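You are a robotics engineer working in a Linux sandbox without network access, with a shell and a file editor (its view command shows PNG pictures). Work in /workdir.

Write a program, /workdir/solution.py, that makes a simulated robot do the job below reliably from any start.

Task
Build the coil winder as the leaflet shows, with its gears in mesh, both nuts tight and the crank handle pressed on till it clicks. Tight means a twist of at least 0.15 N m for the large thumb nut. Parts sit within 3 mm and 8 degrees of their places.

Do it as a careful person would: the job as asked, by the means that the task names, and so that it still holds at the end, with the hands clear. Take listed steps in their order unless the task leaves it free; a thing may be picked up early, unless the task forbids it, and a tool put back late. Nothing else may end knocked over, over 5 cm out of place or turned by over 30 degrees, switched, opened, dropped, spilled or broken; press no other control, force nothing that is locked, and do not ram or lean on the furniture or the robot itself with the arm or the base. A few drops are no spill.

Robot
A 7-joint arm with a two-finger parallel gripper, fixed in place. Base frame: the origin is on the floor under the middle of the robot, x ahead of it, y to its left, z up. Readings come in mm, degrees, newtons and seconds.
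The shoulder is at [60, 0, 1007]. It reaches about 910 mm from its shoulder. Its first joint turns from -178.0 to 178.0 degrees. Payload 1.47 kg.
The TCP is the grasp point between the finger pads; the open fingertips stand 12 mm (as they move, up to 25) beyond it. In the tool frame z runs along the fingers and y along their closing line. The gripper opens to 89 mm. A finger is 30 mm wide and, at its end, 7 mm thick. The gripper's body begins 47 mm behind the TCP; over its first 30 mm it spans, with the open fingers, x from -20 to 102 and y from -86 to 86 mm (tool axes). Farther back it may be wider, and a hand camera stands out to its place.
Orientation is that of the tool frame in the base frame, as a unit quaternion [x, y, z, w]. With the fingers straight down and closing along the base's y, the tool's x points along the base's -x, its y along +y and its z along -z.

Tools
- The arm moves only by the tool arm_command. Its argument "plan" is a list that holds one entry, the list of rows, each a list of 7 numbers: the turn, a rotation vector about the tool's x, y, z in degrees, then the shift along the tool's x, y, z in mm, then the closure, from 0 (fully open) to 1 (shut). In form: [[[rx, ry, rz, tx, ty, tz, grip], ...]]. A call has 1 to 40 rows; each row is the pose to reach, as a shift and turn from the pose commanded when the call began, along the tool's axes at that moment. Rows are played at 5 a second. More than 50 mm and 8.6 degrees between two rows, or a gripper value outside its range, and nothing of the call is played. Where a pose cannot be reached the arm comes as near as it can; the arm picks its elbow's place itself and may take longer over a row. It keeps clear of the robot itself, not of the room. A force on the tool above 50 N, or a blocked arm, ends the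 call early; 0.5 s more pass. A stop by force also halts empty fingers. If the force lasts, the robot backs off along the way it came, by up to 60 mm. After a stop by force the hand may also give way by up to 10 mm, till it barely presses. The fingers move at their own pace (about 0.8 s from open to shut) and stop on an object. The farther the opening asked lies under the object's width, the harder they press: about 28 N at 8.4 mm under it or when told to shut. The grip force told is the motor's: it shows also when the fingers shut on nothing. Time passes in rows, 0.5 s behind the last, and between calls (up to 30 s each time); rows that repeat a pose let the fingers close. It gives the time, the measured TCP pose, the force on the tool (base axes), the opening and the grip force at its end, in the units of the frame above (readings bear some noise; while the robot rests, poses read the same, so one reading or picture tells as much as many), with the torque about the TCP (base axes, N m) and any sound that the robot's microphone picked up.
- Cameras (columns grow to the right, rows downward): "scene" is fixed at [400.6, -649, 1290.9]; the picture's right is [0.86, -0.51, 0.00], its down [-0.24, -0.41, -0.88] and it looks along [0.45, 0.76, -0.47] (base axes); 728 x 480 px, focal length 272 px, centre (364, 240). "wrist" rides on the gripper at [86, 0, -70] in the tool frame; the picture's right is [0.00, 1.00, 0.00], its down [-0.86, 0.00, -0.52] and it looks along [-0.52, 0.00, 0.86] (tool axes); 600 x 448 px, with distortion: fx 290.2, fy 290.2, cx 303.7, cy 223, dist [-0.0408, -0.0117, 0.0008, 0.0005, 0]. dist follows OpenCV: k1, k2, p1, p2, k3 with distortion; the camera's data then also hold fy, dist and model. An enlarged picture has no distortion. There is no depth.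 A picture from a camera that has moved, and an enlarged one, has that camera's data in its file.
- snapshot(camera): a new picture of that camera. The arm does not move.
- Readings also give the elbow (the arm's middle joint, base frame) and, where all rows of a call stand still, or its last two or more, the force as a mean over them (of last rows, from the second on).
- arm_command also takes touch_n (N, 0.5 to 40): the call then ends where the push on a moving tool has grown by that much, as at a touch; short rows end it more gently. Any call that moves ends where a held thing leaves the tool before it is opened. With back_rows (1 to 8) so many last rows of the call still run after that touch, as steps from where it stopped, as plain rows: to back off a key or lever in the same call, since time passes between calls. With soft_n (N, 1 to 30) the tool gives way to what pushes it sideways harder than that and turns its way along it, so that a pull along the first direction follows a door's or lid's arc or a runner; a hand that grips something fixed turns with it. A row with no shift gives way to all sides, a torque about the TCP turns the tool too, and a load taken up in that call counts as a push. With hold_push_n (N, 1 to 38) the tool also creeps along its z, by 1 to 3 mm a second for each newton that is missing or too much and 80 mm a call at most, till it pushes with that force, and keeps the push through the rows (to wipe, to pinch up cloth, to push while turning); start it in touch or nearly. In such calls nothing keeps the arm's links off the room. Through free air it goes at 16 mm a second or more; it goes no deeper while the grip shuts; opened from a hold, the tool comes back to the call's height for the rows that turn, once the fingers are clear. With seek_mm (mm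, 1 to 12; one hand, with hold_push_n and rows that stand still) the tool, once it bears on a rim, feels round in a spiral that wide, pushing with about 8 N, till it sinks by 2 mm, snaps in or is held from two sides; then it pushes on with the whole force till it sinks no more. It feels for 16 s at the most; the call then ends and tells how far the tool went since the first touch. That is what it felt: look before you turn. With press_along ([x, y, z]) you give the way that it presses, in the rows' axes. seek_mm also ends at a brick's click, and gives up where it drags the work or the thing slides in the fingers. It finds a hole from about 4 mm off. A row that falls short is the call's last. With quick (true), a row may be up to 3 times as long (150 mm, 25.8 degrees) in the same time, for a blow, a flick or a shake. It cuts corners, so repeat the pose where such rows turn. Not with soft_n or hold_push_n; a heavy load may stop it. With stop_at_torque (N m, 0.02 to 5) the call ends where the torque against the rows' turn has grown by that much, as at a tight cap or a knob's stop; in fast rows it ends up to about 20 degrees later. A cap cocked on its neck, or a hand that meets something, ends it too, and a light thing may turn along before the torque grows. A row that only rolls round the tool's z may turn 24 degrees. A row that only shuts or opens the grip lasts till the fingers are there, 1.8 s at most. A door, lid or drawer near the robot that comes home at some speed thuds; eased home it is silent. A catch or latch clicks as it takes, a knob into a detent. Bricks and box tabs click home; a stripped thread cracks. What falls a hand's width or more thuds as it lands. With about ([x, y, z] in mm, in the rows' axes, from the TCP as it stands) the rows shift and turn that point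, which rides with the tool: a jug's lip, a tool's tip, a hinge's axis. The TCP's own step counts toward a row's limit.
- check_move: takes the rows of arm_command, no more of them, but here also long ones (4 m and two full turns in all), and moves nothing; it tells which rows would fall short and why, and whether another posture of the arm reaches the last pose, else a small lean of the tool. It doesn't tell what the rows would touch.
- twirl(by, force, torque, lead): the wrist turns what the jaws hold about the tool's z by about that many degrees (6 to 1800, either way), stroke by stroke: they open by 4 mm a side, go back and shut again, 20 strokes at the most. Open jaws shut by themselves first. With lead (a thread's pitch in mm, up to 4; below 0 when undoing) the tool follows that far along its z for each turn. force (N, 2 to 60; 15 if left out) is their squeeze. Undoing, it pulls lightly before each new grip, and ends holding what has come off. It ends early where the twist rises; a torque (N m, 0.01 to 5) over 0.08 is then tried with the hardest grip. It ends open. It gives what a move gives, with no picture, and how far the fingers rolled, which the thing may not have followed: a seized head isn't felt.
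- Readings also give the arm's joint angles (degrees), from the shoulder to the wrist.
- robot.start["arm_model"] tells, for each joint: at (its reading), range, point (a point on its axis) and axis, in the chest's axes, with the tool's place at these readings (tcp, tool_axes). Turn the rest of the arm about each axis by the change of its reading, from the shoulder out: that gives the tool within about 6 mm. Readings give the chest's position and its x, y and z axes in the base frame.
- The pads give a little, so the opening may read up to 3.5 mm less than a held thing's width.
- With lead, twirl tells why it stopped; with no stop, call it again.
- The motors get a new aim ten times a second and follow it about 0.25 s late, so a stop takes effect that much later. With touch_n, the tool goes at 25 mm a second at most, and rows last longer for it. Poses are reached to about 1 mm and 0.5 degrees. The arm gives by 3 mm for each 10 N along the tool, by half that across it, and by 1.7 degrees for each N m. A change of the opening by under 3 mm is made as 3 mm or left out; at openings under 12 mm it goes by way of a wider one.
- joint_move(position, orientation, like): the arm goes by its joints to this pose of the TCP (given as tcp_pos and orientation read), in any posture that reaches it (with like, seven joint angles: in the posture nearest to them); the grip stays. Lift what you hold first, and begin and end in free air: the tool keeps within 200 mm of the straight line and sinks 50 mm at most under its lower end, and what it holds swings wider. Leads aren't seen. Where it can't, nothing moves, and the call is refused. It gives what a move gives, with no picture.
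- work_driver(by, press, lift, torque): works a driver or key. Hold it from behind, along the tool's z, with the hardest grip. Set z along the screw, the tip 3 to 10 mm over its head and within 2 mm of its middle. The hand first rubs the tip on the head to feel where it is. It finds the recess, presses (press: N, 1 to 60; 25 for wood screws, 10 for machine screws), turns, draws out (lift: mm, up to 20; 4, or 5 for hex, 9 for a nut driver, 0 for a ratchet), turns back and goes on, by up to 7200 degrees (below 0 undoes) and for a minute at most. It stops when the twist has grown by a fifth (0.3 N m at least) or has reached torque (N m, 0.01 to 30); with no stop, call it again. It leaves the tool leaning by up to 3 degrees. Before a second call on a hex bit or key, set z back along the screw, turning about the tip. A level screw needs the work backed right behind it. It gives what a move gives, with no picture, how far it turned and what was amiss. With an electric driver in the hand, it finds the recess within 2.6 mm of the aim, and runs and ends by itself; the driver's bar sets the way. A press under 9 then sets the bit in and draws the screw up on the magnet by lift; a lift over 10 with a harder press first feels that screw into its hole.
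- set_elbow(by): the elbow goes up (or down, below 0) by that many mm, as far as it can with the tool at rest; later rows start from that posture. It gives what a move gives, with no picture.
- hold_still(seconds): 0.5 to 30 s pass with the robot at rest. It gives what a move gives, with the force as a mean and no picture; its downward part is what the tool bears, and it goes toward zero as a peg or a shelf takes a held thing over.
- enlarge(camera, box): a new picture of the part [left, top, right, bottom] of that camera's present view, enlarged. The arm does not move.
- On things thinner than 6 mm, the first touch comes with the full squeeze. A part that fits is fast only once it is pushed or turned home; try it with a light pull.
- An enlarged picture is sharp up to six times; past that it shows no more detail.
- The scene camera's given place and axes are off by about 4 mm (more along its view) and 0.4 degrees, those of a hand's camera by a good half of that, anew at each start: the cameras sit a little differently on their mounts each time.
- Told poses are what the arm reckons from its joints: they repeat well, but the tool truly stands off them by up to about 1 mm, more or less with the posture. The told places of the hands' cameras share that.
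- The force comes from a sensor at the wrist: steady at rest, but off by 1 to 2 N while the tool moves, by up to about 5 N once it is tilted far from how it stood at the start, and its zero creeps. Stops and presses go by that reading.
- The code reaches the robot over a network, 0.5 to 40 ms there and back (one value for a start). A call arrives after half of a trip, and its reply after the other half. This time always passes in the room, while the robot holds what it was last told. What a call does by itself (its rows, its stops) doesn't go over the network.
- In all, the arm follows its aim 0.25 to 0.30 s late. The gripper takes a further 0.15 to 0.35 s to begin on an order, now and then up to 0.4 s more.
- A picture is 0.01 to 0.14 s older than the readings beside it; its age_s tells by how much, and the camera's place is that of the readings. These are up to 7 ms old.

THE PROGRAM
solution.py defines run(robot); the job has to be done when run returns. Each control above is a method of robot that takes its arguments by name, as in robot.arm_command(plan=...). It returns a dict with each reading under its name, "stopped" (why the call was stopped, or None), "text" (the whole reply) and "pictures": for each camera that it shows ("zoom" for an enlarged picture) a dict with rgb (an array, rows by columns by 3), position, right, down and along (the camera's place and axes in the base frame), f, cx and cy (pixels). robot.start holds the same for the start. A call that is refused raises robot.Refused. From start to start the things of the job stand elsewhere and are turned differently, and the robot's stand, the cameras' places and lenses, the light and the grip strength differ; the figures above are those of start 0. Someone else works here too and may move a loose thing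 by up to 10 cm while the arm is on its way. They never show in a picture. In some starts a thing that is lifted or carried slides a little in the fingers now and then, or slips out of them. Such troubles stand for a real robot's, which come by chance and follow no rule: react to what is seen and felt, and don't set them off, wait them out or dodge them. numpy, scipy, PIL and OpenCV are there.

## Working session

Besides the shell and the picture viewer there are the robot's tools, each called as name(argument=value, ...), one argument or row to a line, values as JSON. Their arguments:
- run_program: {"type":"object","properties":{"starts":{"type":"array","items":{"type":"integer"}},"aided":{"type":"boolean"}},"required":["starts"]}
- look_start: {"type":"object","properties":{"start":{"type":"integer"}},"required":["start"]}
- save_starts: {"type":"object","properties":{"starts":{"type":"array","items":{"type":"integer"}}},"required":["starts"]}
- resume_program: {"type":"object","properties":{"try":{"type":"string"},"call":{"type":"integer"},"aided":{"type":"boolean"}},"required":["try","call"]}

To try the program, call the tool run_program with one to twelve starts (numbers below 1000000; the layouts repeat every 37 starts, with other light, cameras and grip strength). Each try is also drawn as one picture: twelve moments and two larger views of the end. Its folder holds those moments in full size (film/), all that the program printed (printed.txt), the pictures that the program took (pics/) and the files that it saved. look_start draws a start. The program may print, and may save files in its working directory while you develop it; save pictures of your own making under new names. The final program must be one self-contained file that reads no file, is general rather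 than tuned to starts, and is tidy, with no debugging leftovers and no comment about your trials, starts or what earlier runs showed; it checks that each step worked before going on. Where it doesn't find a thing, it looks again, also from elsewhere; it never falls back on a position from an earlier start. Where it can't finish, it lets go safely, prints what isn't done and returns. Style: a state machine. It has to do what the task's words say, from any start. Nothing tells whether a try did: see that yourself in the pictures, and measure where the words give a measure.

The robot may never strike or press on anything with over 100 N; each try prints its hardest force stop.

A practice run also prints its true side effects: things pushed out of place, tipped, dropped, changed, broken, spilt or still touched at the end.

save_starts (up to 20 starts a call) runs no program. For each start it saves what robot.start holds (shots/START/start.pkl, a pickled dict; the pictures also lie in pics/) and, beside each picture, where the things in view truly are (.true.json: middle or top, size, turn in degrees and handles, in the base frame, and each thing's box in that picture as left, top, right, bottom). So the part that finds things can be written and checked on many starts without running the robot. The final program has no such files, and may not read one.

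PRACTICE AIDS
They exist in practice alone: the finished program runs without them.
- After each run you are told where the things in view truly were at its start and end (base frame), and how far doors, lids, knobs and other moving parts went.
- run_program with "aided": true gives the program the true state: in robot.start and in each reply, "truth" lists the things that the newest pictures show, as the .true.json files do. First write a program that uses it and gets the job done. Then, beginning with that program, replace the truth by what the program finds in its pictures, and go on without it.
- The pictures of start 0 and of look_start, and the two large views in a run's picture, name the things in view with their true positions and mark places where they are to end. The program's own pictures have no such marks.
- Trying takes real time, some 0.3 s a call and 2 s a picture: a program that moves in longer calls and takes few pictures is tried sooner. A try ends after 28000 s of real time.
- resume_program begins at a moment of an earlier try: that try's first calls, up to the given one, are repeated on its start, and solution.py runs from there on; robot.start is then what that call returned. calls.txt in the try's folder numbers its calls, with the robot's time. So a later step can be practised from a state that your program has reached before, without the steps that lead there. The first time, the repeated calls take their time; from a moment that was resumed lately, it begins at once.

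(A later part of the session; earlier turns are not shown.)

```bash
cd /workdir && cat src/35_finding.py src/37_fitting.py
```

```text
# ---------------------------------------------------------------- finding things

HUES = {'red': (340, 369), 'orange': (9, 31), 'yellow': (31, 65), 'teal': (160, 198),
        'blue': (205, 243), 'purple': (248, 295)}


class Wall:
    """The line along the feet of the leaflets, which stand behind the work."""

    def __init__(self, angle, distance):
        self.normal, self.distance = direction(angle), distance

    def gap(self, points):
        """How far the points are in front of the line."""
        return self.distance - np.asarray(points)[..., :2] @ self.normal[:2]


def find_wall(views):
    """The longest straight step from the grey bench up to white card."""
    def best_line(angles, distances, half):
        scores = np.zeros((len(angles), len(distances)))
        for row, angle in enumerate(angles):
            along = np.arange(-600, 900, 12.0)[None, :, None] * direction(angle + 90)
            line = distances[:, None, None] * direction(angle) + along + BENCH_Z * UP
            for view in views:
                front, back = (view.project(line + s * half * direction(angle)) for s in (-1, 1))
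                seen = view.inside(front) & view.inside(back)
                front, back = (view.sample(p, 0.7).min(-1) + 5 for p in (front, back))
                scores[row] += (np.clip(back / front - 1.1, -0.1, 0.25) * seen * (front > 60)).sum(1)
        row, column = np.unravel_index(scores.argmax(), scores.shape)
        return angles[row], distances[column]

    angle, distance = best_line(np.arange(-60, 91, 1.5), np.arange(500, 1000, 5.0), 7.0)
    return Wall(*best_line(angle + np.arange(-2, 2.1, 0.25), distance + np.arange(-20, 21.0), 3.0))


class Blob:
    """A patch that stands out from the bench; doubt grows with a slanted or cut-off view of it."""

    def __init__(self, colour, outline, area, doubt):
        self.colour, self.area, self.doubt = colour, area, doubt
        centre, size, angle = cv2.minAreaRect(outline[:, :2].astype(np.float32))
        self.centre = np.array([*centre, BENCH_Z])
        self.length, self.width = max(size), min(size)
        self.angle = angle if size[0] > size[1] else angle + 90

    def distance(self, points):
        """From the points to the patch's edge, below zero inside it."""
        offset = (points - self.centre) @ turn('z', self.angle)
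        along = np.maximum(np.abs(offset[..., 0]) - (self.length - self.width) / 2, 0)
        return np.hypot(along, offset[..., 1]) - self.width / 2


def colour_masks(view, bench):
    """Masks by colour name, with the bench taken as neutral grey."""
    image = view.smooth(0.7)
    image = image / np.median(image[bench], axis=0)
    hue, saturation, value = cv2.split(cv2.cvtColor(image.astype(np.float32), cv2.COLOR_RGB2HSV))
    masks = {}
    for name, (low, high) in HUES.items():
        least = 0.36 if name == 'blue' else 0.22
        masks[name] = ((hue - low) % 360 < high - low) & (saturation > least) & (saturation * value > 0.13)
    grey = image.mean(-1)
    small = cv2.resize(np.where(bench & (saturation < 0.2), grey, 1.0), None, fx=0.25, fy=0.25,
                       interpolation=cv2.INTER_AREA)
    window = int(np.clip(9 * view.f / (view.eye[2] - BENCH_Z), 6, 25)) * 2 + 1
    around = cv2.medianBlur(np.clip(small * 120, 0, 255).astype(np.uint8), window)
    around = cv2.resize(around, (view.width, view.height)).astype(np.float32) / 120
    masks['white'] = (grey > 1.16 * around) & (saturation < 0.16) & bench
    masks['black'] = (value < 0.58 * around) & (saturation * value < 0.16) & bench
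    return masks


def find_blobs(view, wall, others=()):
    """The patches on the bench in this view, leaving out what others, a list of (shape, pose), hide."""
    grid = np.stack(np.meshgrid(np.arange(2, view.width + 2, 4), np.arange(2, view.height + 2, 4)), -1)
    ground = view.on_level(grid, BENCH_Z)
    free = view.unhidden(ground.reshape(-1, 3), others).reshape(grid.shape[:2])
    free = cv2.erode(free.astype(np.uint8), np.ones((3, 3))) > 0
    free &= np.linalg.norm(ground - view.eye, axis=-1) < 2.2 * (view.eye[2] - BENCH_Z)

    def full(mask):
        return np.repeat(np.repeat(mask, 4, 0), 4, 1)[:view.height, :view.width]

    gap = wall.gap(ground)
    bench = full(free & (gap > 7) & (gap < BENCH_DEPTH - 4))
    near = full(free & (gap > 3) & (gap < BENCH_DEPTH + 30))
    if bench.sum() < 2000:
        return []
    border = cv2.erode(near.astype(np.uint8), np.ones((5, 5)), borderValue=0) == 0
    blobs = []
    for colour, mask in colour_masks(view, bench).items():
        mask = cv2.morphologyEx((mask & near).astype(np.uint8), cv2.MORPH_CLOSE, np.ones((3, 3)))
        for contour in cv2.findContours(mask, cv2.RETR_EXTERNAL, cv2.CHAIN_APPROX_NONE)[0]:
            pixels = contour[:, 0]
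            if len(pixels) < 12:
                continue
            outline = view.on_level(pixels, BENCH_Z + (26 if colour == 'white' else 13))
            area = cv2.contourArea(outline[:, :2].astype(np.float32))
            if area > 90:
                slant = apart(outline.mean(0), view.eye) / (view.eye[2] - BENCH_Z)
                blobs.append(Blob(colour, outline, area, slant + 2.0 * border[pixels[:, 1], pixels[:, 0]].any()))
    coloured = [b for b in blobs if b.colour in HUES]
    return coloured + [b for b in blobs if b.colour not in HUES and b.length < 60 and b.width > 9
                       and all(c.distance(b.centre) > 7 for c in coloured)]


def merge_blobs(blobs):
    """Keeps the best sighting of each patch."""
    kept = []
    for blob in sorted(blobs, key=lambda b: b.doubt):
        if all(k.colour != blob.colour or k.distance(blob.centre) > 6 for k in kept):
            kept.append(blob)
    return kept


def base_guesses(blobs):
    """Poses at which an orange, a teal and a yellow spot lie in a row as on the base."""
    spots = [[b for b in blobs if b.colour == colour and b.length < 45] for colour in ('orange', 'teal', 'yellow')]
    guesses = []
    for first, middle, last in itertools.product(*spots):
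        error = abs(apart(first.centre, last.centre) - 2 * AXLE) + apart((first.centre + last.centre) / 2, middle.centre)
        if error < 14:
            guesses.append((error, upright(middle.centre, heading(last.centre - first.centre))))
    return [T for _, T in sorted(guesses, key=lambda g: g[0])]
# ---------------------------------------------------------------- fitting the kit's shapes


def edge_scores(view, shape, T, steps, others, blur):
    """How well the shape's edges lie on those of the view, for T nudged by each of steps."""
    points, tangents = view.edges(shape, T, others)
    if len(points) < 12:
        return np.zeros(len(steps))
    every = max(1, len(points) // 150)
    arms, tangents = points[::every] @ T[:3, :3].T, tangents[::every] @ T[:3, :3].T
    turns = Rotation.from_rotvec(steps[:, 3:]).as_matrix().transpose(0, 2, 1)
    pixels, normals = view.normals(arms @ turns + (T[:3, 3] + steps[:, :3])[:, None], tangents @ turns)
    span = max(1.0, round(2 * blur * view.pixels_per_mm(T[:3, 3])) / 2)
    before, after = (view.sample(pixels + s * span * normals, 0.6 * span) for s in (-1, 1))
    return (np.sqrt(np.minimum(contrast(before, after), 70.0) / 70.0) * view.inside(pixels)).mean(1)


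def search(views, shape, starts, others, blur, *sweeps):
    """The best pose on a grid about any of starts; a sweep is a step (6 numbers) and its multiples to try."""
    steps = np.zeros((1, 6))
    for step, multiples in sweeps:
        steps = (steps[:, None] + np.outer(multiples, step)[None]).reshape(-1, 6)
    scores = np.array([np.concatenate([sum(edge_scores(view, shape, T, steps[k:k + 2000], others, blur) for view in views)
                                       for k in range(0, len(steps), 2000)]) for T in starts])
    start, step = np.unravel_index(scores.argmax(), scores.shape)
    return nudged(starts[start], steps[step])


def slide(axis, reach, step):
    return np.r_[axis, 0, 0, 0], np.arange(-round(reach / step), round(reach / step) + 1) * step


def swing(axis, reach, step):
    return np.r_[0, 0, 0, np.radians(axis)], np.arange(-round(reach / step), round(reach / step) + 1) * step


def slides(reach, step):
    return slide((1, 0, 0), reach, step), slide((0, 1, 0), reach, step)


def fit_turned(view, kind, T, sigma, others):
    """Measures a keyed part that is nearly at T but for a turn about its axis."""
    starts = [T @ upright((0, 0, 0), yaw) for yaw in range(0, kind.period, 30)]
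    sweeps = (*slides(1.2, 0.6), swing(T[:3, 2], 15, 1.5))
    groups = [[start] for start in starts] if kind.period == 60 else [starts]
    fits = [refine([view], kind.shape, search([view], kind.shape, group, others, 0.5, *sweeps), sigma, others,
                   (1.2, 0.8, 0.5, 0.3, 0.3)) for group in groups]
    return max(fits, key=lambda fit: fit.quality)


def fit_base(view, T):
    T = search([view], BASE, [T], (), 1.0, *slides(12, 1.0), swing(UP, 10, 1.25))
    return refine([view], BASE, T, (3, 3, 3, 0.3, 0.3, 3))


def fit_standing(view, kind, T, reach, others=()):
    """Measures a part that stands upright within reach of T, however it is turned."""
    sigma = (3, 3, 1.0, 0.01, 0.01, 5 if kind.period else 0.01)
    if kind is PLATE:
        T = search([view], kind.shape, [T], others, 1.5, *slides(reach, 1.5), swing(UP, 6, 1.0))
    else:
        T = search([view], kind.rough, [T], others, 0.8, *slides(reach, 0.8))
        if kind.period:
            return fit_turned(view, kind, T, sigma, others)
    return refine([view], kind.shape, T, sigma, others, (1.2, 0.8, 0.5, 0.3, 0.3))


def fit_lying(view, kind, centre, reach, others=()):
    """Measures a round part that lies on its side with its middle within reach of centre."""
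    middle = pose(None, (0, 0, -kind.height / 2))
    starts = [pose(turn('z', yaw) @ turn('y', 88.5), (*centre[:2], BENCH_Z + kind.width / 2 - 0.2)) @ middle
              for yaw in range(0, 360, 12)]
    T = search([view], kind.shape, starts, others, 0.8, *slides(reach, 1.0))
    ends = (T, T @ inverse(middle) @ pose(turn('x', 180)) @ middle)
    fits = [refine([view], kind.shape, end, (3, 3, 0.7, 3, 3, 8), others, (2.0, 1.5, 1.0, 0.6, 0.4, 0.3, 0.3))
            for end in ends]
    return max(fits, key=lambda fit: fit.quality)


def fit_held(views, kind, T):
    """Measures a part that was last known at T between the fingers, where it may have slid or turned."""
    spin = 5 if kind.period else 0.01
    fit = refine(views, kind.shape, T, (0.7, 0.7, 0.7, 2, 2, spin), (), (1.5, 1.0, 0.6, 0.4, 0.3, 0.3))
    if fit.quality > kind.good + 0.2:
        return fit
    across, sigma, middle = views[0].tool[:3, 1], (3, 3, 3, 5, 5, spin), apply(T, (0, 0, kind.height / 2))
    sweeps = slide(np.cross(UP, across), 12, 0.7), slide(UP, 12, 0.7)
    fits = [fit]
    for angle in (0, -7, 7, -14, 14):
        start = swung(T, across, angle, middle)
        fits.append(refine(views, kind.shape, search(views, kind.shape, [start], (), 0.7, *sweeps), sigma))
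    if kind.rough is not kind.shape:
        fits.append(fit_turned(views[0], kind, search(views, kind.rough, [T], (), 0.7, *sweeps), sigma, ()))
    best = max(fits, key=lambda f: f.quality)
    return best if best.quality > fit.quality + 0.08 else fit


def fit_outline(view, T, others, reach, turn_reach):
    """Measures the base by its outline, within reach (mm) and turn_reach (degrees) of T."""
    if reach > 20:
        T = search([view], OUTLINE, [T], others, 3.5, *slides(reach, 4.0), swing(UP, turn_reach, 2.5))
        reach, turn_reach = 5, 3
    T = search([view], OUTLINE, [T], others, 1.2, *slides(reach, 1.0), swing(UP, turn_reach, 0.5))
    return refine([view], OUTLINE, T, (2, 2, 0.01, 0.01, 0.01, 1), others, (2.0, 1.5, 1.5))


def calibrate(views, T):
    """The camera's true seat on the hand, and the base's pose, from views of the base at several yaws."""
    sigma = np.r_[2.5, 2.5, 2.5, np.radians([0.3] * 3), 20, 20, 0.2, np.radians([0.05, 0.05, 10])]

    def unpack(x):
        correction = nudged(np.eye(4), x[:6] * sigma[:6])
        for view in views:
            view.camera = view.told @ correction
        return correction, nudged(T, x[6:] * sigma[6:])

    def residuals(x):
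        base = unpack(x)[1]
        errors = [x]
        for view, points, found, normals, strength, span in matches:
            error = ((found - view.project(apply(base, points))) * normals).sum(1) / (0.6 * span)
            errors.append(np.sqrt(edge_weight(strength) / (1 + error ** 2)) * error)
        return np.concatenate(errors)

    fits = [fit_base(view, T) for view in views]
    matches = [match for fit in fits for match in fit.matches]
    correction, base = unpack(least_squares(residuals, np.zeros(12)).x)
    return correction, refine(views, BASE, base, (1, 1, 0.2, 0.05, 0.05, 1), (), (0.5, 0.3))
```

```bash
cd /workdir && cat src/40_room.py src/45_grasps.py
```

```text
# ---------------------------------------------------------------- where the hand can go

SHOULDER = np.array([60.0, 0.0, 1007.0])
LONGEST = 643.0  # from the shoulder to the wrist joint, a little short of the straight arm
HEIGHTS = {'red': 26, 'orange': 45, 'yellow': 33, 'teal': 22, 'blue': 32, 'purple': 12, 'white': 26, 'black': 18}
HOVER = 65.0


def wrist_joint(tools):
    """From the shoulder to the wrist joint, which lies 76 mm beside the tool's axis; for one pose or many."""
    axis = tools[..., :3, 2]
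    offset = tools[..., :3, 3] - 247 * axis - SHOULDER
    beside = offset - (offset * axis).sum(-1, keepdims=True) * axis
    return offset - 76 * beside / np.linalg.norm(beside, axis=-1, keepdims=True)


def stretch(tools):
    return np.linalg.norm(wrist_joint(tools), axis=-1)


def wrist_bend(tools):
    """About how far the tool is bent down or aside from the forearm, with the elbow up; the wrist flips below 0."""
    wrist = wrist_joint(tools)
    length, flat = np.linalg.norm(wrist, axis=-1), np.linalg.norm(wrist[..., :2], axis=-1)
    corner = np.arccos(np.clip((351.2 ** 2 + length ** 2 - 297.7 ** 2) / (2 * 351.2 * length), -1, 1))
    slope = np.arctan2(wrist[..., 2], flat) - corner - math.radians(12.7)
    outward = (wrist[..., :2] * tools[..., :2, 2]).sum(-1) / flat
    aside = np.arccos(np.minimum(np.hypot(outward, tools[..., 2, 2]), 1))
    down = slope + np.pi / 2 - np.arctan2(outward, -tools[..., 2, 2])
    return np.degrees(down * np.cos(aside) + 0.45 * aside)


def hand_angles(tools):
    """The camera's direction, counted from straight away from the robot, and the lean."""
    outward = tools[..., :2, 3] - SHOULDER[:2]
    yaw = np.arctan2(tools[..., 1, 1], tools[..., 0, 1]) + np.pi / 2
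    lean = np.arctan2(tools[..., 0, 2] * np.cos(yaw) + tools[..., 1, 2] * np.sin(yaw), -tools[..., 2, 2])
    return wrap(np.degrees(yaw - np.arctan2(outward[..., 1], outward[..., 0]))), np.degrees(lean)


def hand_at(position, twist, lean):
    return pose(hand_rotation(heading(position - SHOULDER) + twist, lean), position)


def carried(tools, points):
    """Points of the tool frame, in the base frame for each of many tool poses."""
    return points @ tools[..., :3, :3].swapaxes(-1, -2) + tools[..., None, :3, 3]


def shortfall(clearance, wanted, least):
    """A cost that is 0 with the wanted clearance, 1 with the least, and endless below that."""
    return np.where(clearance < least, np.inf, (np.maximum(wanted - clearance, 0) / (wanted - least)) ** 2)


class Room:
    """What is known to stand about; fitted holds each fitted part's pose on the base."""

    def __init__(self):
        self.wall = None
        self.blobs = []
        self.base = None
        self.fitted = {}

    def things(self, without=None):
        """The base and what is fitted to it, as (shape, pose)."""
        if self.base is None:
            return []
        return [(BASE, self.base)] + [(step.kind.shape, self.base @ T)
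                                      for step, T in self.fitted.items() if step is not without]

    def ceiling(self):
        """A height that is well over everything on the bench."""
        return BENCH_Z + 15 + max([51] + [T[2, 3] + step.kind.height for step, T in self.fitted.items()])

    def loose(self):
        """The patches that are not the base or on it."""
        if self.base is None:
            return self.blobs
        return [b for b in self.blobs if (np.abs(apply(inverse(self.base), b.centre)[:2]) > (112, 50)).any()]

    def wall_clearance(self, points):
        height = points[..., 2] - BENCH_Z
        recess = np.minimum(0.25 * height, 0.72 * (LEAFLET_TOP - points[..., 2]))
        return np.where(points[..., 2] < LEAFLET_TOP + 25, self.wall.gap(points) + np.maximum(recess, 0), 999.0)

    def cost(self, tools, opening, own=None):
        """How awkward each of the tool poses is, coming from above; endless where it cannot be.

        own is the foot of the part that is being taken, which is no obstacle.
        """
        tools = np.asarray(tools)
        raised = pose(None, HOVER * UP) @ tools
        twist, lean = hand_angles(tools)
        cost = shortfall(LONGEST - stretch(tools), 25, 0) + shortfall(LONGEST + 4 - stretch(raised), 10, 0)
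        cost += shortfall(145 - np.abs(twist), 130, 0) + (lean * np.sin(np.radians(twist)) / 25) ** 2
        cost += 6 * shortfall(wrist_bend(tools), 26, 6)
        possible = np.isfinite(cost)
        local, pad = hand_points(opening)
        points = carried(tools[possible], local)
        to_wall = np.minimum(self.wall_clearance(points), self.wall_clearance(points + HOVER * UP))
        crowding = 2 * shortfall((to_wall - pad).min(1), 25, 3)
        crowding += shortfall((points[..., 2] - pad - BENCH_Z).min(1), 0.6, 0.5)
        for shape, T in self.things():
            for clearance in shape.clearances(apply(inverse(T), points)):
                crowding += shortfall((clearance - pad).min(1), 6, 0.5)
        for blob in self.loose():
            if own is None or blob.distance(own) > 3:
                height = 18 if blob.length > 150 else HEIGHTS[blob.colour]
                clearance = np.maximum(blob.distance(points), points[..., 2] - BENCH_Z - height) - pad
                crowding += 4 * shortfall(np.maximum(clearance.min(1), -3), 8, -3.1)
        cost[possible] += crowding
        return cost

    def cleared(self, tool, points, floor):
        """The tool pose, shifted until these points of its frame are above floor and off the wall, in reach."""
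        tool = shifted(tool, max(0.0, floor - apply(tool, points)[:, 2].min()) * UP)
        for _ in range(12):
            short = 15 - self.wall_clearance(apply(tool, points)).min()
            tool = shifted(tool, -max(short, 0.0) * self.wall.normal)
            over = stretch(tool) - LONGEST - 4
            if over <= 0:
                break
            tool = shifted(tool, -(over + 0.5) * direction(heading(tool[:3, 3] - SHOULDER)))
        return tool

    def route(self, start, goal, points):
        """Ways from start to goal for the hand and its load: up, across, and down."""
        floor = self.ceiling()
        ends = [shifted(T, max(0.0, floor - apply(T, points)[:, 2].min()) * UP) for T in (start, goal)]
        first, last = (np.r_[T[:3, 3], hand_angles(T)] for T in ends)
        count = 2 + int(max(np.linalg.norm((last - first)[:3]) / 40, np.abs(last - first)[3:].max() / 8))
        across = []
        for *position, twist, lean in np.linspace(first, last, count + 1)[1:-1]:
            tools = [hand_at(np.array(position), twist, share * lean) for share in np.linspace(1, 0, 11)]
            across.append(self.cleared(next((T for T in tools if wrist_bend(T) > 12), tools[-1]), points, floor))
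        return [ends[0]], across + [ends[1]], [goal]

    def seats(self, step):
        """The poses in which the step's part fits at its place, and a cost for each."""
        kind, foot = step.kind, np.array([step.x, 0.0, step.seat])
        mate = self.fitted.get(step.mate)
        if kind is PLATE:
            yaws = np.array([0.0, 180.0])
        elif kind in (TEAL, YELLOW):
            yaws = np.arange(0, 360, 30.0) - yaw_of(mate) * 26 / 12
        elif kind in (WHEEL, BOBBIN):
            yaws = np.arange(0, 360, 60.0) + yaw_of(mate)
        else:
            yaws = np.arange(0, 360, 10.0)
        if kind is HANDLE:
            foot = apply(mate, (CRANK, 0, 12))
        unlike_leaflet = {ORANGE: 0.3 * (yaws % 60 > 0), WHEEL: np.abs(wrap(yaws - 180)) / 100}.get(kind, 0 * yaws)
        return np.array([self.base @ upright(foot, yaw) for yaw in yaws]), unlike_leaflet
# ---------------------------------------------------------------- choosing grasps

YAWS = np.arange(0, 360, 10.0)


class Grasp:
    """A tool pose at which to take a part; with rests, it is set down at one of those poses and taken anew."""

    def __init__(self, cost, tool=None, rests=None):
        self.cost, self.tool, self.rests = cost, tool, rests


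def standing_hold(kind, lean, along=0.0):
    """The tool's pose on a standing part that has the camera on its +x side."""
    rotation = hand_rotation(0, lean)
    height = kind.floor + 8 * math.cos(math.radians(lean)) + 15 * abs(math.sin(math.radians(lean)))
    return pose(rotation, (along, 0, height) - rotation @ (0, 0, tip_reach(kind.width) - 8))


def around(foot, yaws):
    return np.array([upright(foot, yaw) for yaw in yaws])


def standing_grasps(room, kind, T, leans):
    """For each way to hold the part standing at T: the hold, the tool poses and their costs."""
    yaws = yaw_of(T) + (np.array([0, 180]) if kind is PLATE else YAWS)
    for lean, along in itertools.product(leans, (0, -8, 8, -16, 16) if kind is PLATE else (0,)):
        hold = standing_hold(kind, lean, along)
        tools = around(T[:3, 3], yaws) @ hold
        yield hold, tools, room.cost(tools, kind.opening, T[:3, 3]) + (lean / 12) ** 2 + (along / 8) ** 2


def stroke(room, foot, hold):
    """The tool poses of the longest clockwise turn of a nut at foot, and a cost for it."""
    yaws = heading(foot - SHOULDER) - heading(hold[:3, 1]) - 90 + np.arange(135, -136, -7.5)
    tools = around(foot, yaws) @ hold
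    costs = room.cost(tools, NUT.opening - 5)
    runs = [list(run) for free, run in itertools.groupby(range(len(yaws)), lambda k: costs[k] < 9) if free]
    run = max(runs, key=len, default=[])
    return tools[run], (costs[run].mean() / 2 + 40 / len(run) if len(run) > 4 else np.inf)


def direct_grasp(room, step, T):
    """The best grasp of the part standing at T with which it can also be put in its place."""
    kind, best = step.kind, Grasp(np.inf)
    seats, seat_costs = room.seats(step)
    foot, turns = seats[0, :3, 3], np.array([yaw_of(seat) - yaw_of(T) for seat in seats])
    for hold, tools, costs in standing_grasps(room, kind, T, (0, 4, 8, 12, 16, 20, -5, -10, -15)):
        if costs.min() >= best.cost:
            continue
        if kind is NUT:
            at_place = np.full(72, stroke(room, foot, hold)[1])
        else:
            at_place = room.cost(around(foot, np.arange(0, 360, 5.0)) @ hold, kind.opening - 5)
        for tool, cost in zip(tools, costs):
            yaws = heading(tool[:3, 1]) + 90 + turns
            cost += (at_place[np.round(yaws / 5).astype(int) % 72] + seat_costs).min()
            if cost < best.cost:
                best = Grasp(cost, tool)
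    return best


def free_spots(room, kind, T):
    """Clear places on the bench, between the part at T and the base, with a cost for each."""
    sideways = np.cross(UP, room.wall.normal)
    middle = apply(T, (0, 0, kind.height / 2))
    ends = sorted([middle @ sideways, room.base[:3, 3] @ sideways])
    spots = np.array([(room.wall.distance - gap) * room.wall.normal + s * sideways + BENCH_Z * UP
                      for gap in range(90, 300, 20) for s in np.arange(ends[0] - 60, ends[1] + 61, 20)])
    clearance = np.min([next(BASE.clearances(apply(inverse(room.base), spots)))] +
                       [blob.distance(spots) for blob in room.loose() if blob.distance(middle) > 3], axis=0)
    radius = np.linalg.norm(spots[:, :2] - SHOULDER[:2], axis=1)
    costs = shortfall(clearance - kind.width / 2, 45, 15) + shortfall(715 - radius, 40, 0)
    costs += shortfall(radius, 520, 380) + shortfall(room.wall.gap(spots), 140, 60)
    costs += np.linalg.norm(spots - T[:3, 3], axis=1) / 300
    order = np.argsort(costs)[:12]
    return [(spots[k], costs[k]) for k in order if np.isfinite(costs[k])]


def best_rest(room, kind, T, options):
    """The best of the options, each a cost, a tool pose on the part at T and a function from a spot to rests."""
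    best, spots, middle = Grasp(np.inf), free_spots(room, kind, T), apply(T, (0, 0, kind.height / 2))
    for cost, tool, rests_at in sorted(options, key=lambda option: option[0]):
        for spot, spot_cost in spots:
            if cost + spot_cost < best.cost:
                rests = rests_at(spot)
                total = cost + spot_cost + room.cost(rests @ inverse(T) @ tool, kind.opening, middle).min()
                if total < best.cost:
                    best = Grasp(total, tool, rests)
    return best


def standing_rests(spot):
    return around(spot, YAWS)


def fetching_grasp(room, kind, T):
    """The best grasp of the part standing at T with which it can be set down within easy reach."""
    grasps = standing_grasps(room, kind, T, (0, 10, 20, 25, 30, 35, 40, 45, -10, -20))
    return best_rest(room, kind, T, [(costs.min(), tools[costs.argmin()], standing_rests) for _, tools, costs in grasps])


def lying_grasp(room, kind, T):
    """The best grasp of the part lying at T with which it can be stood up, or else be laid down more handily."""
    axis, tip = direction(heading(T[:3, 2])), tip_reach(kind.width)
    middle = apply(T, (0, 0, kind.height / 2))

    def lying_rests(spot):
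        start = np.array([*middle[:2], BENCH_Z])
        turns = [heading(spot - SHOULDER) - heading(axis) + side for side in (-90, -60, 60, 90)]
        return np.array([shifted(spun(T, angle, start), spot - start) for angle in turns])

    options = []
    for side, lean in itertools.product((1, -1), (-32, -25, -10, 0, 15, 30, 45, 58, 65)):
        rotation = hand_rotation(heading(side * axis), lean)
        corners = np.array([(-15, 0, tip), (15, 0, tip)]) @ rotation.T
        stands = -33 < lean + 90 * side < 66
        along = 2.5 - (corners @ axis).min() if stands else 0.6 * kind.height - corners.mean(0) @ axis
        position = T[:3, 3] + along * axis
        tool = pose(rotation, (*position[:2], BENCH_Z + 1.5 - corners[:, 2].min()))
        cost = room.cost([tool], kind.opening, middle)[0]
        options.append((cost, tool, standing_rests) if stands else (cost + 14 + (lean / 20) ** 2, tool, lying_rests))
    return best_rest(room, kind, T, options)


def choose_grasp(room, step, T):
    if tilt_of(T) > 45:
        return lying_grasp(room, step.kind, T)
    grasp = direct_grasp(room, step, T)
    if grasp.cost > 12:
        fetch = fetching_grasp(room, step.kind, T)
        if fetch.cost + 8 < grasp.cost:
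            return fetch
    return grasp


def pressing_pose(room, point):
    """The best pose in which the shut fingertips rest on the point."""
    holds = [pose(hand_rotation(0, lean)) @ pose(None, (0, 0, -tip_reach(0))) for lean in (0, 3, 6, 9, 12, 16)]
    tools = np.concatenate([around(point, YAWS) @ hold for hold in holds])
    costs = room.cost(pose(None, 12 * UP) @ tools, 14) + (hand_angles(tools)[1] / 6) ** 2
    return tools[costs.argmin()]
```

```bash
cd /workdir && cat src/50_arm.py src/60_job.py
```

```text
# ---------------------------------------------------------------- the arm


class Setback(Exception):
    """A step did not work out."""


def resampled(poses, mm, degrees, eased=True):
    """Poses along the way through the given ones (without the first), at most mm and degrees apart."""
    steps = [difference(b, a) for a, b in zip(poses, poses[1:])]
    lengths = [max(np.linalg.norm(s[:3]) / mm, math.degrees(np.linalg.norm(s[3:])) / degrees, 1e-6) for s in steps]
    marks = np.r_[0, np.cumsum(lengths)]
    count = math.ceil(marks[-1] * (1.3 if eased else 1.0))
    shares = np.arange(1, count + 1) / count
    if eased:
        shares = (shares + (1 - np.cos(np.pi * shares)) / 2) / 2
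    places = np.minimum(np.interp(shares * marks[-1], marks, np.arange(len(marks))), len(steps) - 1e-9)
    return [nudged(poses[int(place)], steps[int(place)] * (place % 1)) for place in places]


class Arm:
    """Moves the hand and takes pictures, in terms of poses in the base frame."""

    def __init__(self, robot):
        self.robot = robot
        self.correction = np.eye(4)
        self.grip = 1 - robot.start['gripper_width'] / FULL_OPENING
        self.lens = None
        self.clicked = False
        self._take(robot.start)

    def _take(self, reply, aim=None):
        """Notes a reply; aim, the pose that rows count from, is the measured one unless it is known better."""
        self.reply = reply
        self.clicked |= any(sound in str(reply.get('heard')) for sound in ('click', 'snap'))
        self.opening = float(reply['gripper_width'])
        self.tool = pose(Rotation.from_quat(reply['orientation']).as_matrix(), reply['tcp_pos'])
        known = aim is not None and not reply['stopped'] and np.linalg.norm(difference(aim, self.tool)[:3]) < 2.0
        self.aim = nudged(aim, 0.3 * difference(self.tool, aim)) if known else self.tool
        return reply

    @property
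    def force(self):
        return np.array(self.reply.get('mean force', self.reply['force']), float)

    @property
    def twist(self):
        """The torque on the hand about the vertical, which a nut's resistance raises."""
        return self.reply['wrist_torque'][2]

    def view(self):
        """The wrist camera's whole picture."""
        self.lens = View(self.robot.snapshot(camera='wrist')['pictures']['wrist'], self.correction, round(self.opening))
        return self.lens

    def zoom(self, centre, radius):
        """An enlarged picture of the ball of this radius about centre."""
        lens = self.lens or self.view()
        x, y, depth = apply(inverse(self.tool @ MOUNT @ self.correction), centre)
        scale, size = lens.f / max(depth, 30.0), np.array([lens.width, lens.height], float)
        half = np.minimum(np.array([1.34, 1.0]) * max(37.0, radius * scale), size / 2)
        middle = np.clip((lens.cx + x * scale, lens.cy + y * scale), half, size - half)
        box = [int(round(v)) for v in np.r_[middle - half, middle + half]]
        picture = self.robot.enlarge(camera='wrist', box=box)['pictures']['zoom']
        return View(picture, self.correction, round(self.opening))

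    def zooms(self, kind, T):
        return [self.zoom(apply(T, centre), radius) for centre, radius in kind.spots]

    def rows(self, poses):
        steps = [inverse(self.aim) @ T for T in poses]
        grip = float(np.clip(self.grip, 0, 1))
        return [[*np.degrees(vector_of(S[:3, :3])).tolist(), *S[:3, 3].tolist(), grip] for S in steps]

    def play(self, poses, **options):
        """Goes through the poses; returns why it stopped early, or None."""
        for first in range(0, len(poses), 40):
            batch = poses[first:first + 40]
            reply = self._take(self.robot.arm_command(plan=[self.rows(batch)], **options), batch[-1])
            if reply['stopped']:
                return reply['stopped']
        return None

    def follow(self, *ways, mm=30.0, degrees=6.0):
        """Goes through free air along each of the ways, a list of poses, slowing down between them."""
        poses, start = [], self.aim
        for way in ways:
            poses += resampled([start] + list(way), mm, degrees)
            start = way[-1]
        stopped = self.play(poses + [start])
        if stopped:
            raise Setback(f'the arm stopped on its way: {stopped}')

    def move(self, *goals, **options):
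        self.follow(*([goal] for goal in goals), **options)

    def rise(self, height):
        self.move(shifted(self.aim, height * UP), mm=15.0)

    def settle(self, goal):
        """Moves to goal, and again if the arm ends far off."""
        for _ in range(2):
            error = difference(goal, self.tool)
            if np.linalg.norm(error[:3]) < 0.8 and math.degrees(np.linalg.norm(error[3:])) < 0.25:
                return
            self.move(goal, mm=15.0)

    def feel(self, goal, newtons, mm):
        """Goes towards goal by mm a row until it touches something; returns whether it did."""
        return self.play(resampled([self.aim, goal], mm, 2.0, eased=False), touch_n=newtons) is not None

    def seek(self, newtons, mm):
        """Presses straight down, feeling round for a way in."""
        self.play([self.aim] * 2, hold_push_n=newtons, seek_mm=mm, press_along=(-self.aim[2, :3]).tolist())

    def open_to(self, opening):
        self.grip = 1 - min(opening, FULL_OPENING) / FULL_OPENING
        self.play([self.aim] * 2)

    def shut(self):
        self.grip = 1.0
        self.play([self.aim] * 2)

    def lift_elbow(self):
        """Brings the elbow back to the top when it has wandered to one side."""
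        sideways = direction(heading(wrist_joint(self.tool)) + 90)
        if abs((self.reply['elbow'] - SHOULDER) @ sideways) > 70:
            self._take(self.robot.set_elbow(by=150))

    def jump(self, goal, like):
        """Goes by the joints, to the posture nearest to like."""
        self._take(self.robot.joint_move(position=goal[:3, 3].tolist(), like=[float(a) for a in like],
                                         orientation=Rotation.from_matrix(goal[:3, :3]).as_quat().tolist()))
# ---------------------------------------------------------------- the job

SURVEY = ((470, -10, 15), (470, 35, 15), (470, 80, 15), (660, 88, 20), (660, 58, 20), (660, 25, 20), (660, -10, 20))


def survey_pose(radius, azimuth, lean):
    return hand_at(SHOULDER + radius * direction(azimuth) + 38 * UP, 0, lean)


class Job:
    """A state machine: each state is a method that returns the next one, or None at the end."""

    def __init__(self, robot):
        self.robot, self.arm, self.room = robot, Arm(robot), Room()
        self.step = None
        self.part = None  # the pose of the step's part on the bench
        self.grasp = None
        self.held = None  # the pose of the step's part in the tool frame
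        self.seat = None  # the pose that the step's part is to have
        self.home = None  # the base's pose as last found
        self.rejected = []
        self.surveys = 0
        self.setbacks = 0

    def advance(self, state):
        try:
            return state()
        except (Setback, self.robot.Refused) as trouble:
            print(f'setback: {trouble}'[:100])
            say(f'SETBACK {trouble}')
            self.setbacks += 1
            return self.recover if self.setbacks <= 4 else None

    # ------------------------------------------------------------ helpers

    def outline(self):
        """Points of the hand and of what it holds, in the tool frame."""
        points = hand_points(round(self.arm.opening))[0]
        return points if self.held is None else np.r_[points, apply(self.held, self.step.kind.hull)]

    def go(self, goal):
        """Travels over the things on the bench to goal."""
        self.arm.follow(*self.room.route(self.arm.aim, goal, self.outline()))
        self.arm.lift_elbow()

    def load(self):
        return [] if self.held is None else [(self.step.kind.shape, self.arm.tool @ self.held)]

    def glance(self):
        """Looks at the bench, and renews the patches that are in good view."""
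        room, view = self.room, self.arm.view()
        others = room.things() + self.load()

        def in_view(blob):
            rim = blob.centre + np.array([(blob.length / 2 + 8) * direction(a) for a in range(0, 360, 45)])
            near = apart(blob.centre, view.eye) < 1.3 * (view.eye[2] - BENCH_Z)
            return near and view.inside(view.project(rim)).all() and view.unhidden(rim, others).all()

        room.blobs = merge_blobs([b for b in room.blobs if not in_view(b)] + find_blobs(view, room.wall, others))
        return view

    def candidates(self):
        """The patches that may be the step's part, the likeliest first."""
        kind = self.step.kind

        def unlikeness(blob):
            size = math.log(blob.area / kind.area)
            return 2 * abs(size) + apart(blob.centre, self.room.base[:3, 3]) / 400

        blobs = [b for b in self.room.loose() if b.colour == kind.colour and 0.2 < b.area / kind.area < 2.5
                 and all(k is not kind or apart(b.centre, place) > 15 for k, place in self.rejected)]
        return sorted(blobs, key=unlikeness)

    def vantage(self, point):
        """A tool pose from which the camera has a good look at a point on the bench."""
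        kind = self.step.kind
        grasp = direct_grasp(self.room, self.step, upright(point)) if kind is not HANDLE else Grasp(np.inf)
        if grasp.cost < 12:
            return shifted(grasp.tool, HOVER * UP)
        tools = np.concatenate([around(point + HOVER * UP, YAWS) @ standing_hold(kind, lean) for lean in (0, 15, 30, 45)])
        costs = self.room.cost(tools, kind.opening) + (hand_angles(tools)[1] / 20) ** 2
        return self.room.cleared(tools[costs.argmin()], self.outline(), self.room.ceiling())

    def measure_held(self):
        arm, kind = self.arm, self.step.kind
        views = arm.zooms(kind, arm.tool @ self.held)
        fit = fit_held(views, kind, views[0].tool @ self.held)
        if fit.quality < kind.good:
            raise Setback(f'the {kind.name} is not seen between the fingers')
        self.held = inverse(views[0].tool) @ fit.T

    def handiest(self, seats, costs=0):
        """The one of these poses at which the held part is best put down."""
        costs = costs + self.room.cost(seats @ inverse(self.held), self.step.kind.opening - 5)
        if not np.isfinite(costs.min()):
            raise Setback(f'there is no way to put down the {self.step.kind.name} as it is held')
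        return seats[costs.argmin()]

    def lookout(self, seat):
        """A tool pose near seat from which the held part does not hide its place."""
        room, step, tool = self.room, self.step, seat @ inverse(self.held)
        probes = apply(seat, list(itertools.product((-12, 0, 12), (-12, 0, 12), (0, step.tip - step.seat))))
        raised = shifted(tool, (room.ceiling() - seat[2, 3]) * UP)
        eye, back, options = MOUNT[:3, 3], inverse(self.held), [(99.0, raised)]
        for reach, angle in itertools.product((25, 40, 55, 70), range(0, 360, 30)):
            T = shifted(raised, reach * direction(angle))
            if stretch(T) < LONGEST + 4 and room.wall_clearance(apply(T, self.outline())).min() > 10:
                local = apply(inverse(T), probes)
                hidden = finger_shape(round(self.arm.opening)).hides(local, eye, 1.0)
                hidden |= step.kind.shape.hides(apply(back, local), apply(back, eye), 1.0)
                local = apply(inverse(MOUNT), local)
                hidden |= (np.abs(local[:, :2] / local[:, 2:]) > (0.95, 0.7)).any(1)
                options.append((10 * hidden.mean() + apart(apply(T, eye), seat[:3, 3]) / 80 + reach / 100, T))
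        return min(options, key=lambda option: option[0])[1]

    def measure_place(self):
        """Measures anew what the held part is to go on, and how its mate is turned."""
        arm, room, step = self.arm, self.room, self.step
        on_mate = step.kind in (WHEEL, BOBBIN, HANDLE)
        if not on_mate:
            places = (-STUD, 0, STUD) if step.kind is PLATE else (step.x,)
            views = [arm.zoom(apply(room.base, (x, 0, (step.seat + step.tip) / 2)), 28) for x in places]
            fit = refine(views, BASE, self.home, (1, 1, 0.2, 0.01, 0.01, 0.3 if step.kind is PLATE else 0.05),
                         room.things()[1:] + self.load(), (1.5, 1.0, 0.6, 0.4, 0.3, 0.3))
            if fit.quality < 0.4:
                raise Setback('the base is not seen where it was')
            room.base = fit.T
        if step.mate:
            kind, known = step.mate.kind, room.fitted[step.mate]
            others = room.things(step.mate) + self.load()
            view = arm.zoom(apply(room.base @ known, (0, 0, kind.height - 6)), 20 if on_mate and kind is not WHEEL else 34)
            fit = fit_turned(view, kind, room.base @ known, (1, 1, 0.2, 0.01, 0.01, 3), others)
            if fit.quality < 0.4:
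                raise Setback(f'the {kind.name} is not seen in its place')
            if on_mate:
                room.base = shifted(room.base, fit.T[:3, 3] - apply(room.base, known[:3, 3]))
            room.fitted[step.mate] = upright(known[:3, 3], yaw_of(inverse(room.base) @ fit.T))

    def over_seat(self):
        """How far the held part is above its seat."""
        return (self.arm.tool @ self.held)[2, 3] - self.seat[2, 3]

    # ------------------------------------------------------------ states

    def survey(self):
        """Looks over the whole bench from high up."""
        arm, room = self.arm, self.room
        self.rejected = []
        self.surveys += 1
        arm.grip = 0.0
        high = shifted(arm.tool, (1090 - arm.tool[2, 3]) * UP)
        arm.move(room.cleared(high, self.outline(), 0) if room.wall else high)
        arm.jump(shifted(survey_pose(*SURVEY[0]), 45 * UP), (-10, 0, 0, 110, 0, 55, 0))
        views = []
        for place in SURVEY:
            arm.move(survey_pose(*place))
            views.append(arm.view())
        room.wall = room.wall or find_wall(views)
        room.blobs = merge_blobs([blob for view in views for blob in find_blobs(view, room.wall, room.things())])
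        return self.find_base if room.base is None else self.locate

    def find_base(self):
        """Measures the base, and with it how the camera sits on the hand."""
        arm, room = self.arm, self.room
        for guess in base_guesses(room.blobs):
            middle = apply(guess, (0, 0, 20))
            tool = room.cleared(hand_at(middle + 90 * UP, 0, 0), np.array([135 * direction(a) for a in YAWS]), 0)
            over = max(0.0, stretch(tool) - LONGEST + 15)
            position = tool[:3, 3] - over * direction(heading(middle - SHOULDER))
            views = []
            for twist in (-110, 0, 110):
                self.go(hand_at(position, twist, 0))
                views.append(arm.zoom(middle, 65))
            correction, fit = calibrate(views, guess)
            if fit.quality > 0.6:
                arm.correction, room.base = correction, upright(fit.T[:3, 3], yaw_of(fit.T))
                self.home = room.base
                return self.next_step
        raise Setback('the base is not found')

    def next_step(self):
        self.step = next((step for step in STEPS if step not in self.room.fitted), None)
        self.rejected, self.setbacks, self.surveys = [], 0, 0
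        return self.locate if self.step else None

    def locate(self):
        """Goes over the likeliest patch and measures the part there."""
        arm, room, kind = self.arm, self.room, self.step.kind
        blobs = self.candidates()
        if not blobs:
            return self.survey if self.surveys < 2 else None
        expected = blobs[0]
        arm.grip = 1 - kind.opening / FULL_OPENING
        self.go(self.vantage(expected.centre))
        view = self.glance()
        blob = min(self.candidates(), key=lambda b: apart(b.centre, expected.centre), default=None)
        if blob is None or apart(blob.centre, expected.centre) > 30:
            self.rejected.append((kind, expected.centre))
            return self.locate
        if kind is PLATE:
            fit = fit_standing(view, kind, upright(expected.centre + 12 * UP, expected.angle), 20, room.things())
        else:
            guess = upright((blob if blob.doubt < 2 else expected).centre)
            view = arm.zoom(apply(guess, kind.spots[0][0]), kind.spots[0][1] + 8)
            fits = [fit_standing(view, kind, guess, 10, room.things())]
            if kind is HANDLE:
                fits.append(fit_lying(view, kind, guess[:3, 3], 10, room.things()))
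            fit = max(fits, key=lambda f: f.quality)
        if fit.quality < kind.good:
            self.rejected.append((kind, blob.centre))
            return self.locate
        self.part, self.grasp = fit.T, choose_grasp(room, self.step, fit.T)
        if self.grasp.tool is None:
            raise Setback(f'there is no way to take the {kind.name}')
        return self.pick

    def pick(self):
        """Takes the part and lifts it."""
        arm, kind, tool = self.arm, self.step.kind, self.grasp.tool
        self.go(shifted(tool, HOVER * UP))
        if arm.feel(tool, 6, 5.0):
            raise Setback(f'the fingers met something on their way to the {kind.name}')
        arm.settle(tool)
        views = arm.zooms(kind, self.part)
        sigma = (1, 1, 1, 2, 2, 3) if tilt_of(self.part) > 45 else (1, 1, 1, 0.01, 0.01, 2 if kind.period else 0.01)
        fit = refine(views, kind.shape, self.part, sigma, (), (1.5, 1.0, 0.5, 0.3, 0.3))
        if fit.quality < 0.7 * kind.good:
            raise Setback(f'the {kind.name} is no longer there')
        arm.shut()
        if not -4.5 < arm.opening - kind.width < 2:
            raise Setback(f'the fingers did not close on the {kind.name}')
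        self.held = inverse(views[0].tool) @ fit.T
        self.held[1, 3] = 0.0
        middle = apply(fit.T, (0, 0, kind.height / 2))
        self.room.blobs = [b for b in self.room.blobs if b.colour != kind.colour or b.distance(middle) > 3]
        arm.rise(HOVER)
        self.measure_held()
        return self.aim if self.grasp.rests is None else self.set_down

    def set_down(self):
        """Puts the part on a free spot, to take it anew."""
        arm, kind = self.arm, self.step.kind
        rest = self.handiest(self.grasp.rests)
        self.go(shifted(rest @ inverse(self.held), HOVER * UP))
        self.measure_held()
        tool = rest @ inverse(self.held)
        if not arm.feel(shifted(tool, 3 * UP), 6, 5.0):
            arm.feel(shifted(tool, -3 * UP), 2, 0.8)
        arm.open_to(kind.opening)
        self.held = None
        arm.rise(HOVER)
        self.glance()
        return self.locate

    def aim(self):
        """Brings the part to just over its place."""
        arm, room, step = self.arm, self.room, self.step
        seats, costs = room.seats(step)
        if step.kind is NUT:
            seat = stroke(room, seats[0, :3, 3], inverse(self.held))[0][0] @ self.held
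        else:
            seat = self.handiest(seats, costs)
        self.go(self.lookout(seat))
        self.measure_held()
        self.measure_place()
        self.seat = min(room.seats(step)[0], key=lambda T: abs(wrap(yaw_of(T) - yaw_of(seat))))
        tool = self.seat @ inverse(self.held)
        arm.move(shifted(tool, (arm.aim[2, 3] - tool[2, 3]) * UP), shifted(tool, (step.tip - step.seat + 6) * UP))
        self.measure_held()
        arm.settle(shifted(self.seat @ inverse(self.held), (step.tip - step.seat + 2) * UP))
        return {NUT: self.screw}.get(step.kind, self.insert)

    def insert(self):
        """Lowers the part onto its seat; the handle only as far as it goes lightly."""
        arm, step = self.arm, self.step
        slack = 5.0 if step.kind is HANDLE else 1.2
        arm.clicked = False
        arm.feel(shifted(self.seat @ inverse(self.held), -2 * UP), 5, 1.5)
        say('left', self.over_seat())
        if self.over_seat() > slack:
            arm.seek(10, 3)
            say('left', self.over_seat())
        if self.over_seat() > slack + 0.3:
            raise Setback(f'the {step.kind.name} stops {self.over_seat():.1f} mm over its seat')
        return self.release

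    def screw(self):
        """Runs the nut down its stud, stroke by stroke, until it is tight."""
        arm, foot = self.arm, self.seat[:3, 3]
        arm.feel(self.seat @ inverse(self.held), 4, 1.0)
        say('left', self.over_seat())
        tools = stroke(self.room, foot, inverse(self.held))[0]
        height, turned = self.over_seat() - 0.5, 0.0

        def reached():
            return int(np.argmax([np.trace(T[:3, :3].T @ arm.tool[:3, :3]) for T in tools]))

        while turned < 9 * 360:
            first = reached()
            sinking = np.linspace(height, height - 7.5 * (len(tools) - first) / 360 - 0.4, len(tools) - first)
            arm.play([shifted(T, z * UP) for T, z in zip(tools[first:], sinking)], stop_at_torque=0.12)
            turned += max(7.5 * (reached() - first), 60)
            arm.open_to(NUT.opening - 5)
            self.held, height = None, 1.0
            arm.play([shifted(T, height * UP) for T in [*tools[reached()::-3], tools[0], tools[0]]], quick=True)
            if self.tighten(7.5 * (len(tools) - 1)):
                return self.release
        raise Setback('the nut does not come tight')

    def tighten(self, sweep):
        """Grips the nut and turns it in small steps while it resists; returns whether it bore the twist wanted."""
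        arm, zero, twists = self.arm, self.arm.twist, []
        arm.shut()
        while len(twists) < 3 or max(twists[-3:]) > 0.05 and len(twists) < min(sweep, 100) // 3:
            arm.play([spun(arm.aim, -3.0, self.seat[:3, 3])])
            twists.append(arm.twist - zero)
            if twists[-1] > 0.235:
                break
        say('twists', np.array(twists))
        return max(twists) > 0.18

    def release(self):
        arm, room, step = self.arm, self.room, self.step
        arm.open_to(step.kind.opening - 5)
        self.held = None
        room.fitted[step] = inverse(room.base) @ self.seat
        arm.rise(45)
        return self.press if step.kind is HANDLE and not arm.clicked else self.check

    def press(self):
        """Presses on the handle with the shut fingertips, harder and harder until it clicks."""
        arm, tool = self.arm, pressing_pose(self.room, apply(self.seat, (0, 0, HANDLE.height)))
        arm.grip = 1.0
        self.go(shifted(tool, 22 * UP))
        arm.feel(shifted(tool, -2 * UP), 5, 1.5)
        for _ in range(9):
            step = np.r_[(tool[:2, 3] - arm.tool[:2, 3]), -2.0]
            if arm.clicked or arm.play([shifted(arm.aim, step * k / 4) for k in (1, 2, 3, 4, 4)]):
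                break
            say('press', arm.force, arm.tool[:3, 3] - tool[:3, 3])
        arm.rise(45)
        if not arm.clicked:
            raise Setback('the handle does not click')
        return self.check

    def check(self):
        arm, room, step = self.arm, self.room, self.step
        kind, T = step.kind, room.base @ room.fitted[step]
        fit = refine(arm.zooms(kind, T), kind.shape, T, (1, 1, 2, 0.01, 0.01, 3 if kind.period else 0.01),
                     room.things(step), (1.5, 1.0, 0.6, 0.4, 0.3, 0.3))
        room.fitted[step] = upright(room.fitted[step][:3, 3], yaw_of(inverse(room.base) @ fit.T))
        return self.next_step

    def recover(self):
        """Backs off after a setback, and decides how to go on."""
        arm = self.arm
        if self.held is not None and arm.opening < self.step.kind.width - 6:
            self.held = None
        if self.held is None and self.step:
            arm.open_to(max(arm.opening, self.step.kind.opening - 5))
        arm.rise(max(0.0, self.room.ceiling() - apply(arm.tool, self.outline())[:, 2].min()))
        if self.held is not None:
            return self.aim if self.grasp.rests is None else self.set_down
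        if self.room.base is None:
            return self.survey
        arm.robot.hold_still(seconds=2)
        self.glance()
        return self.locate


def run(robot):
    job = Job(robot)
    state = job.survey
    while state:
        state = job.advance(state)
```

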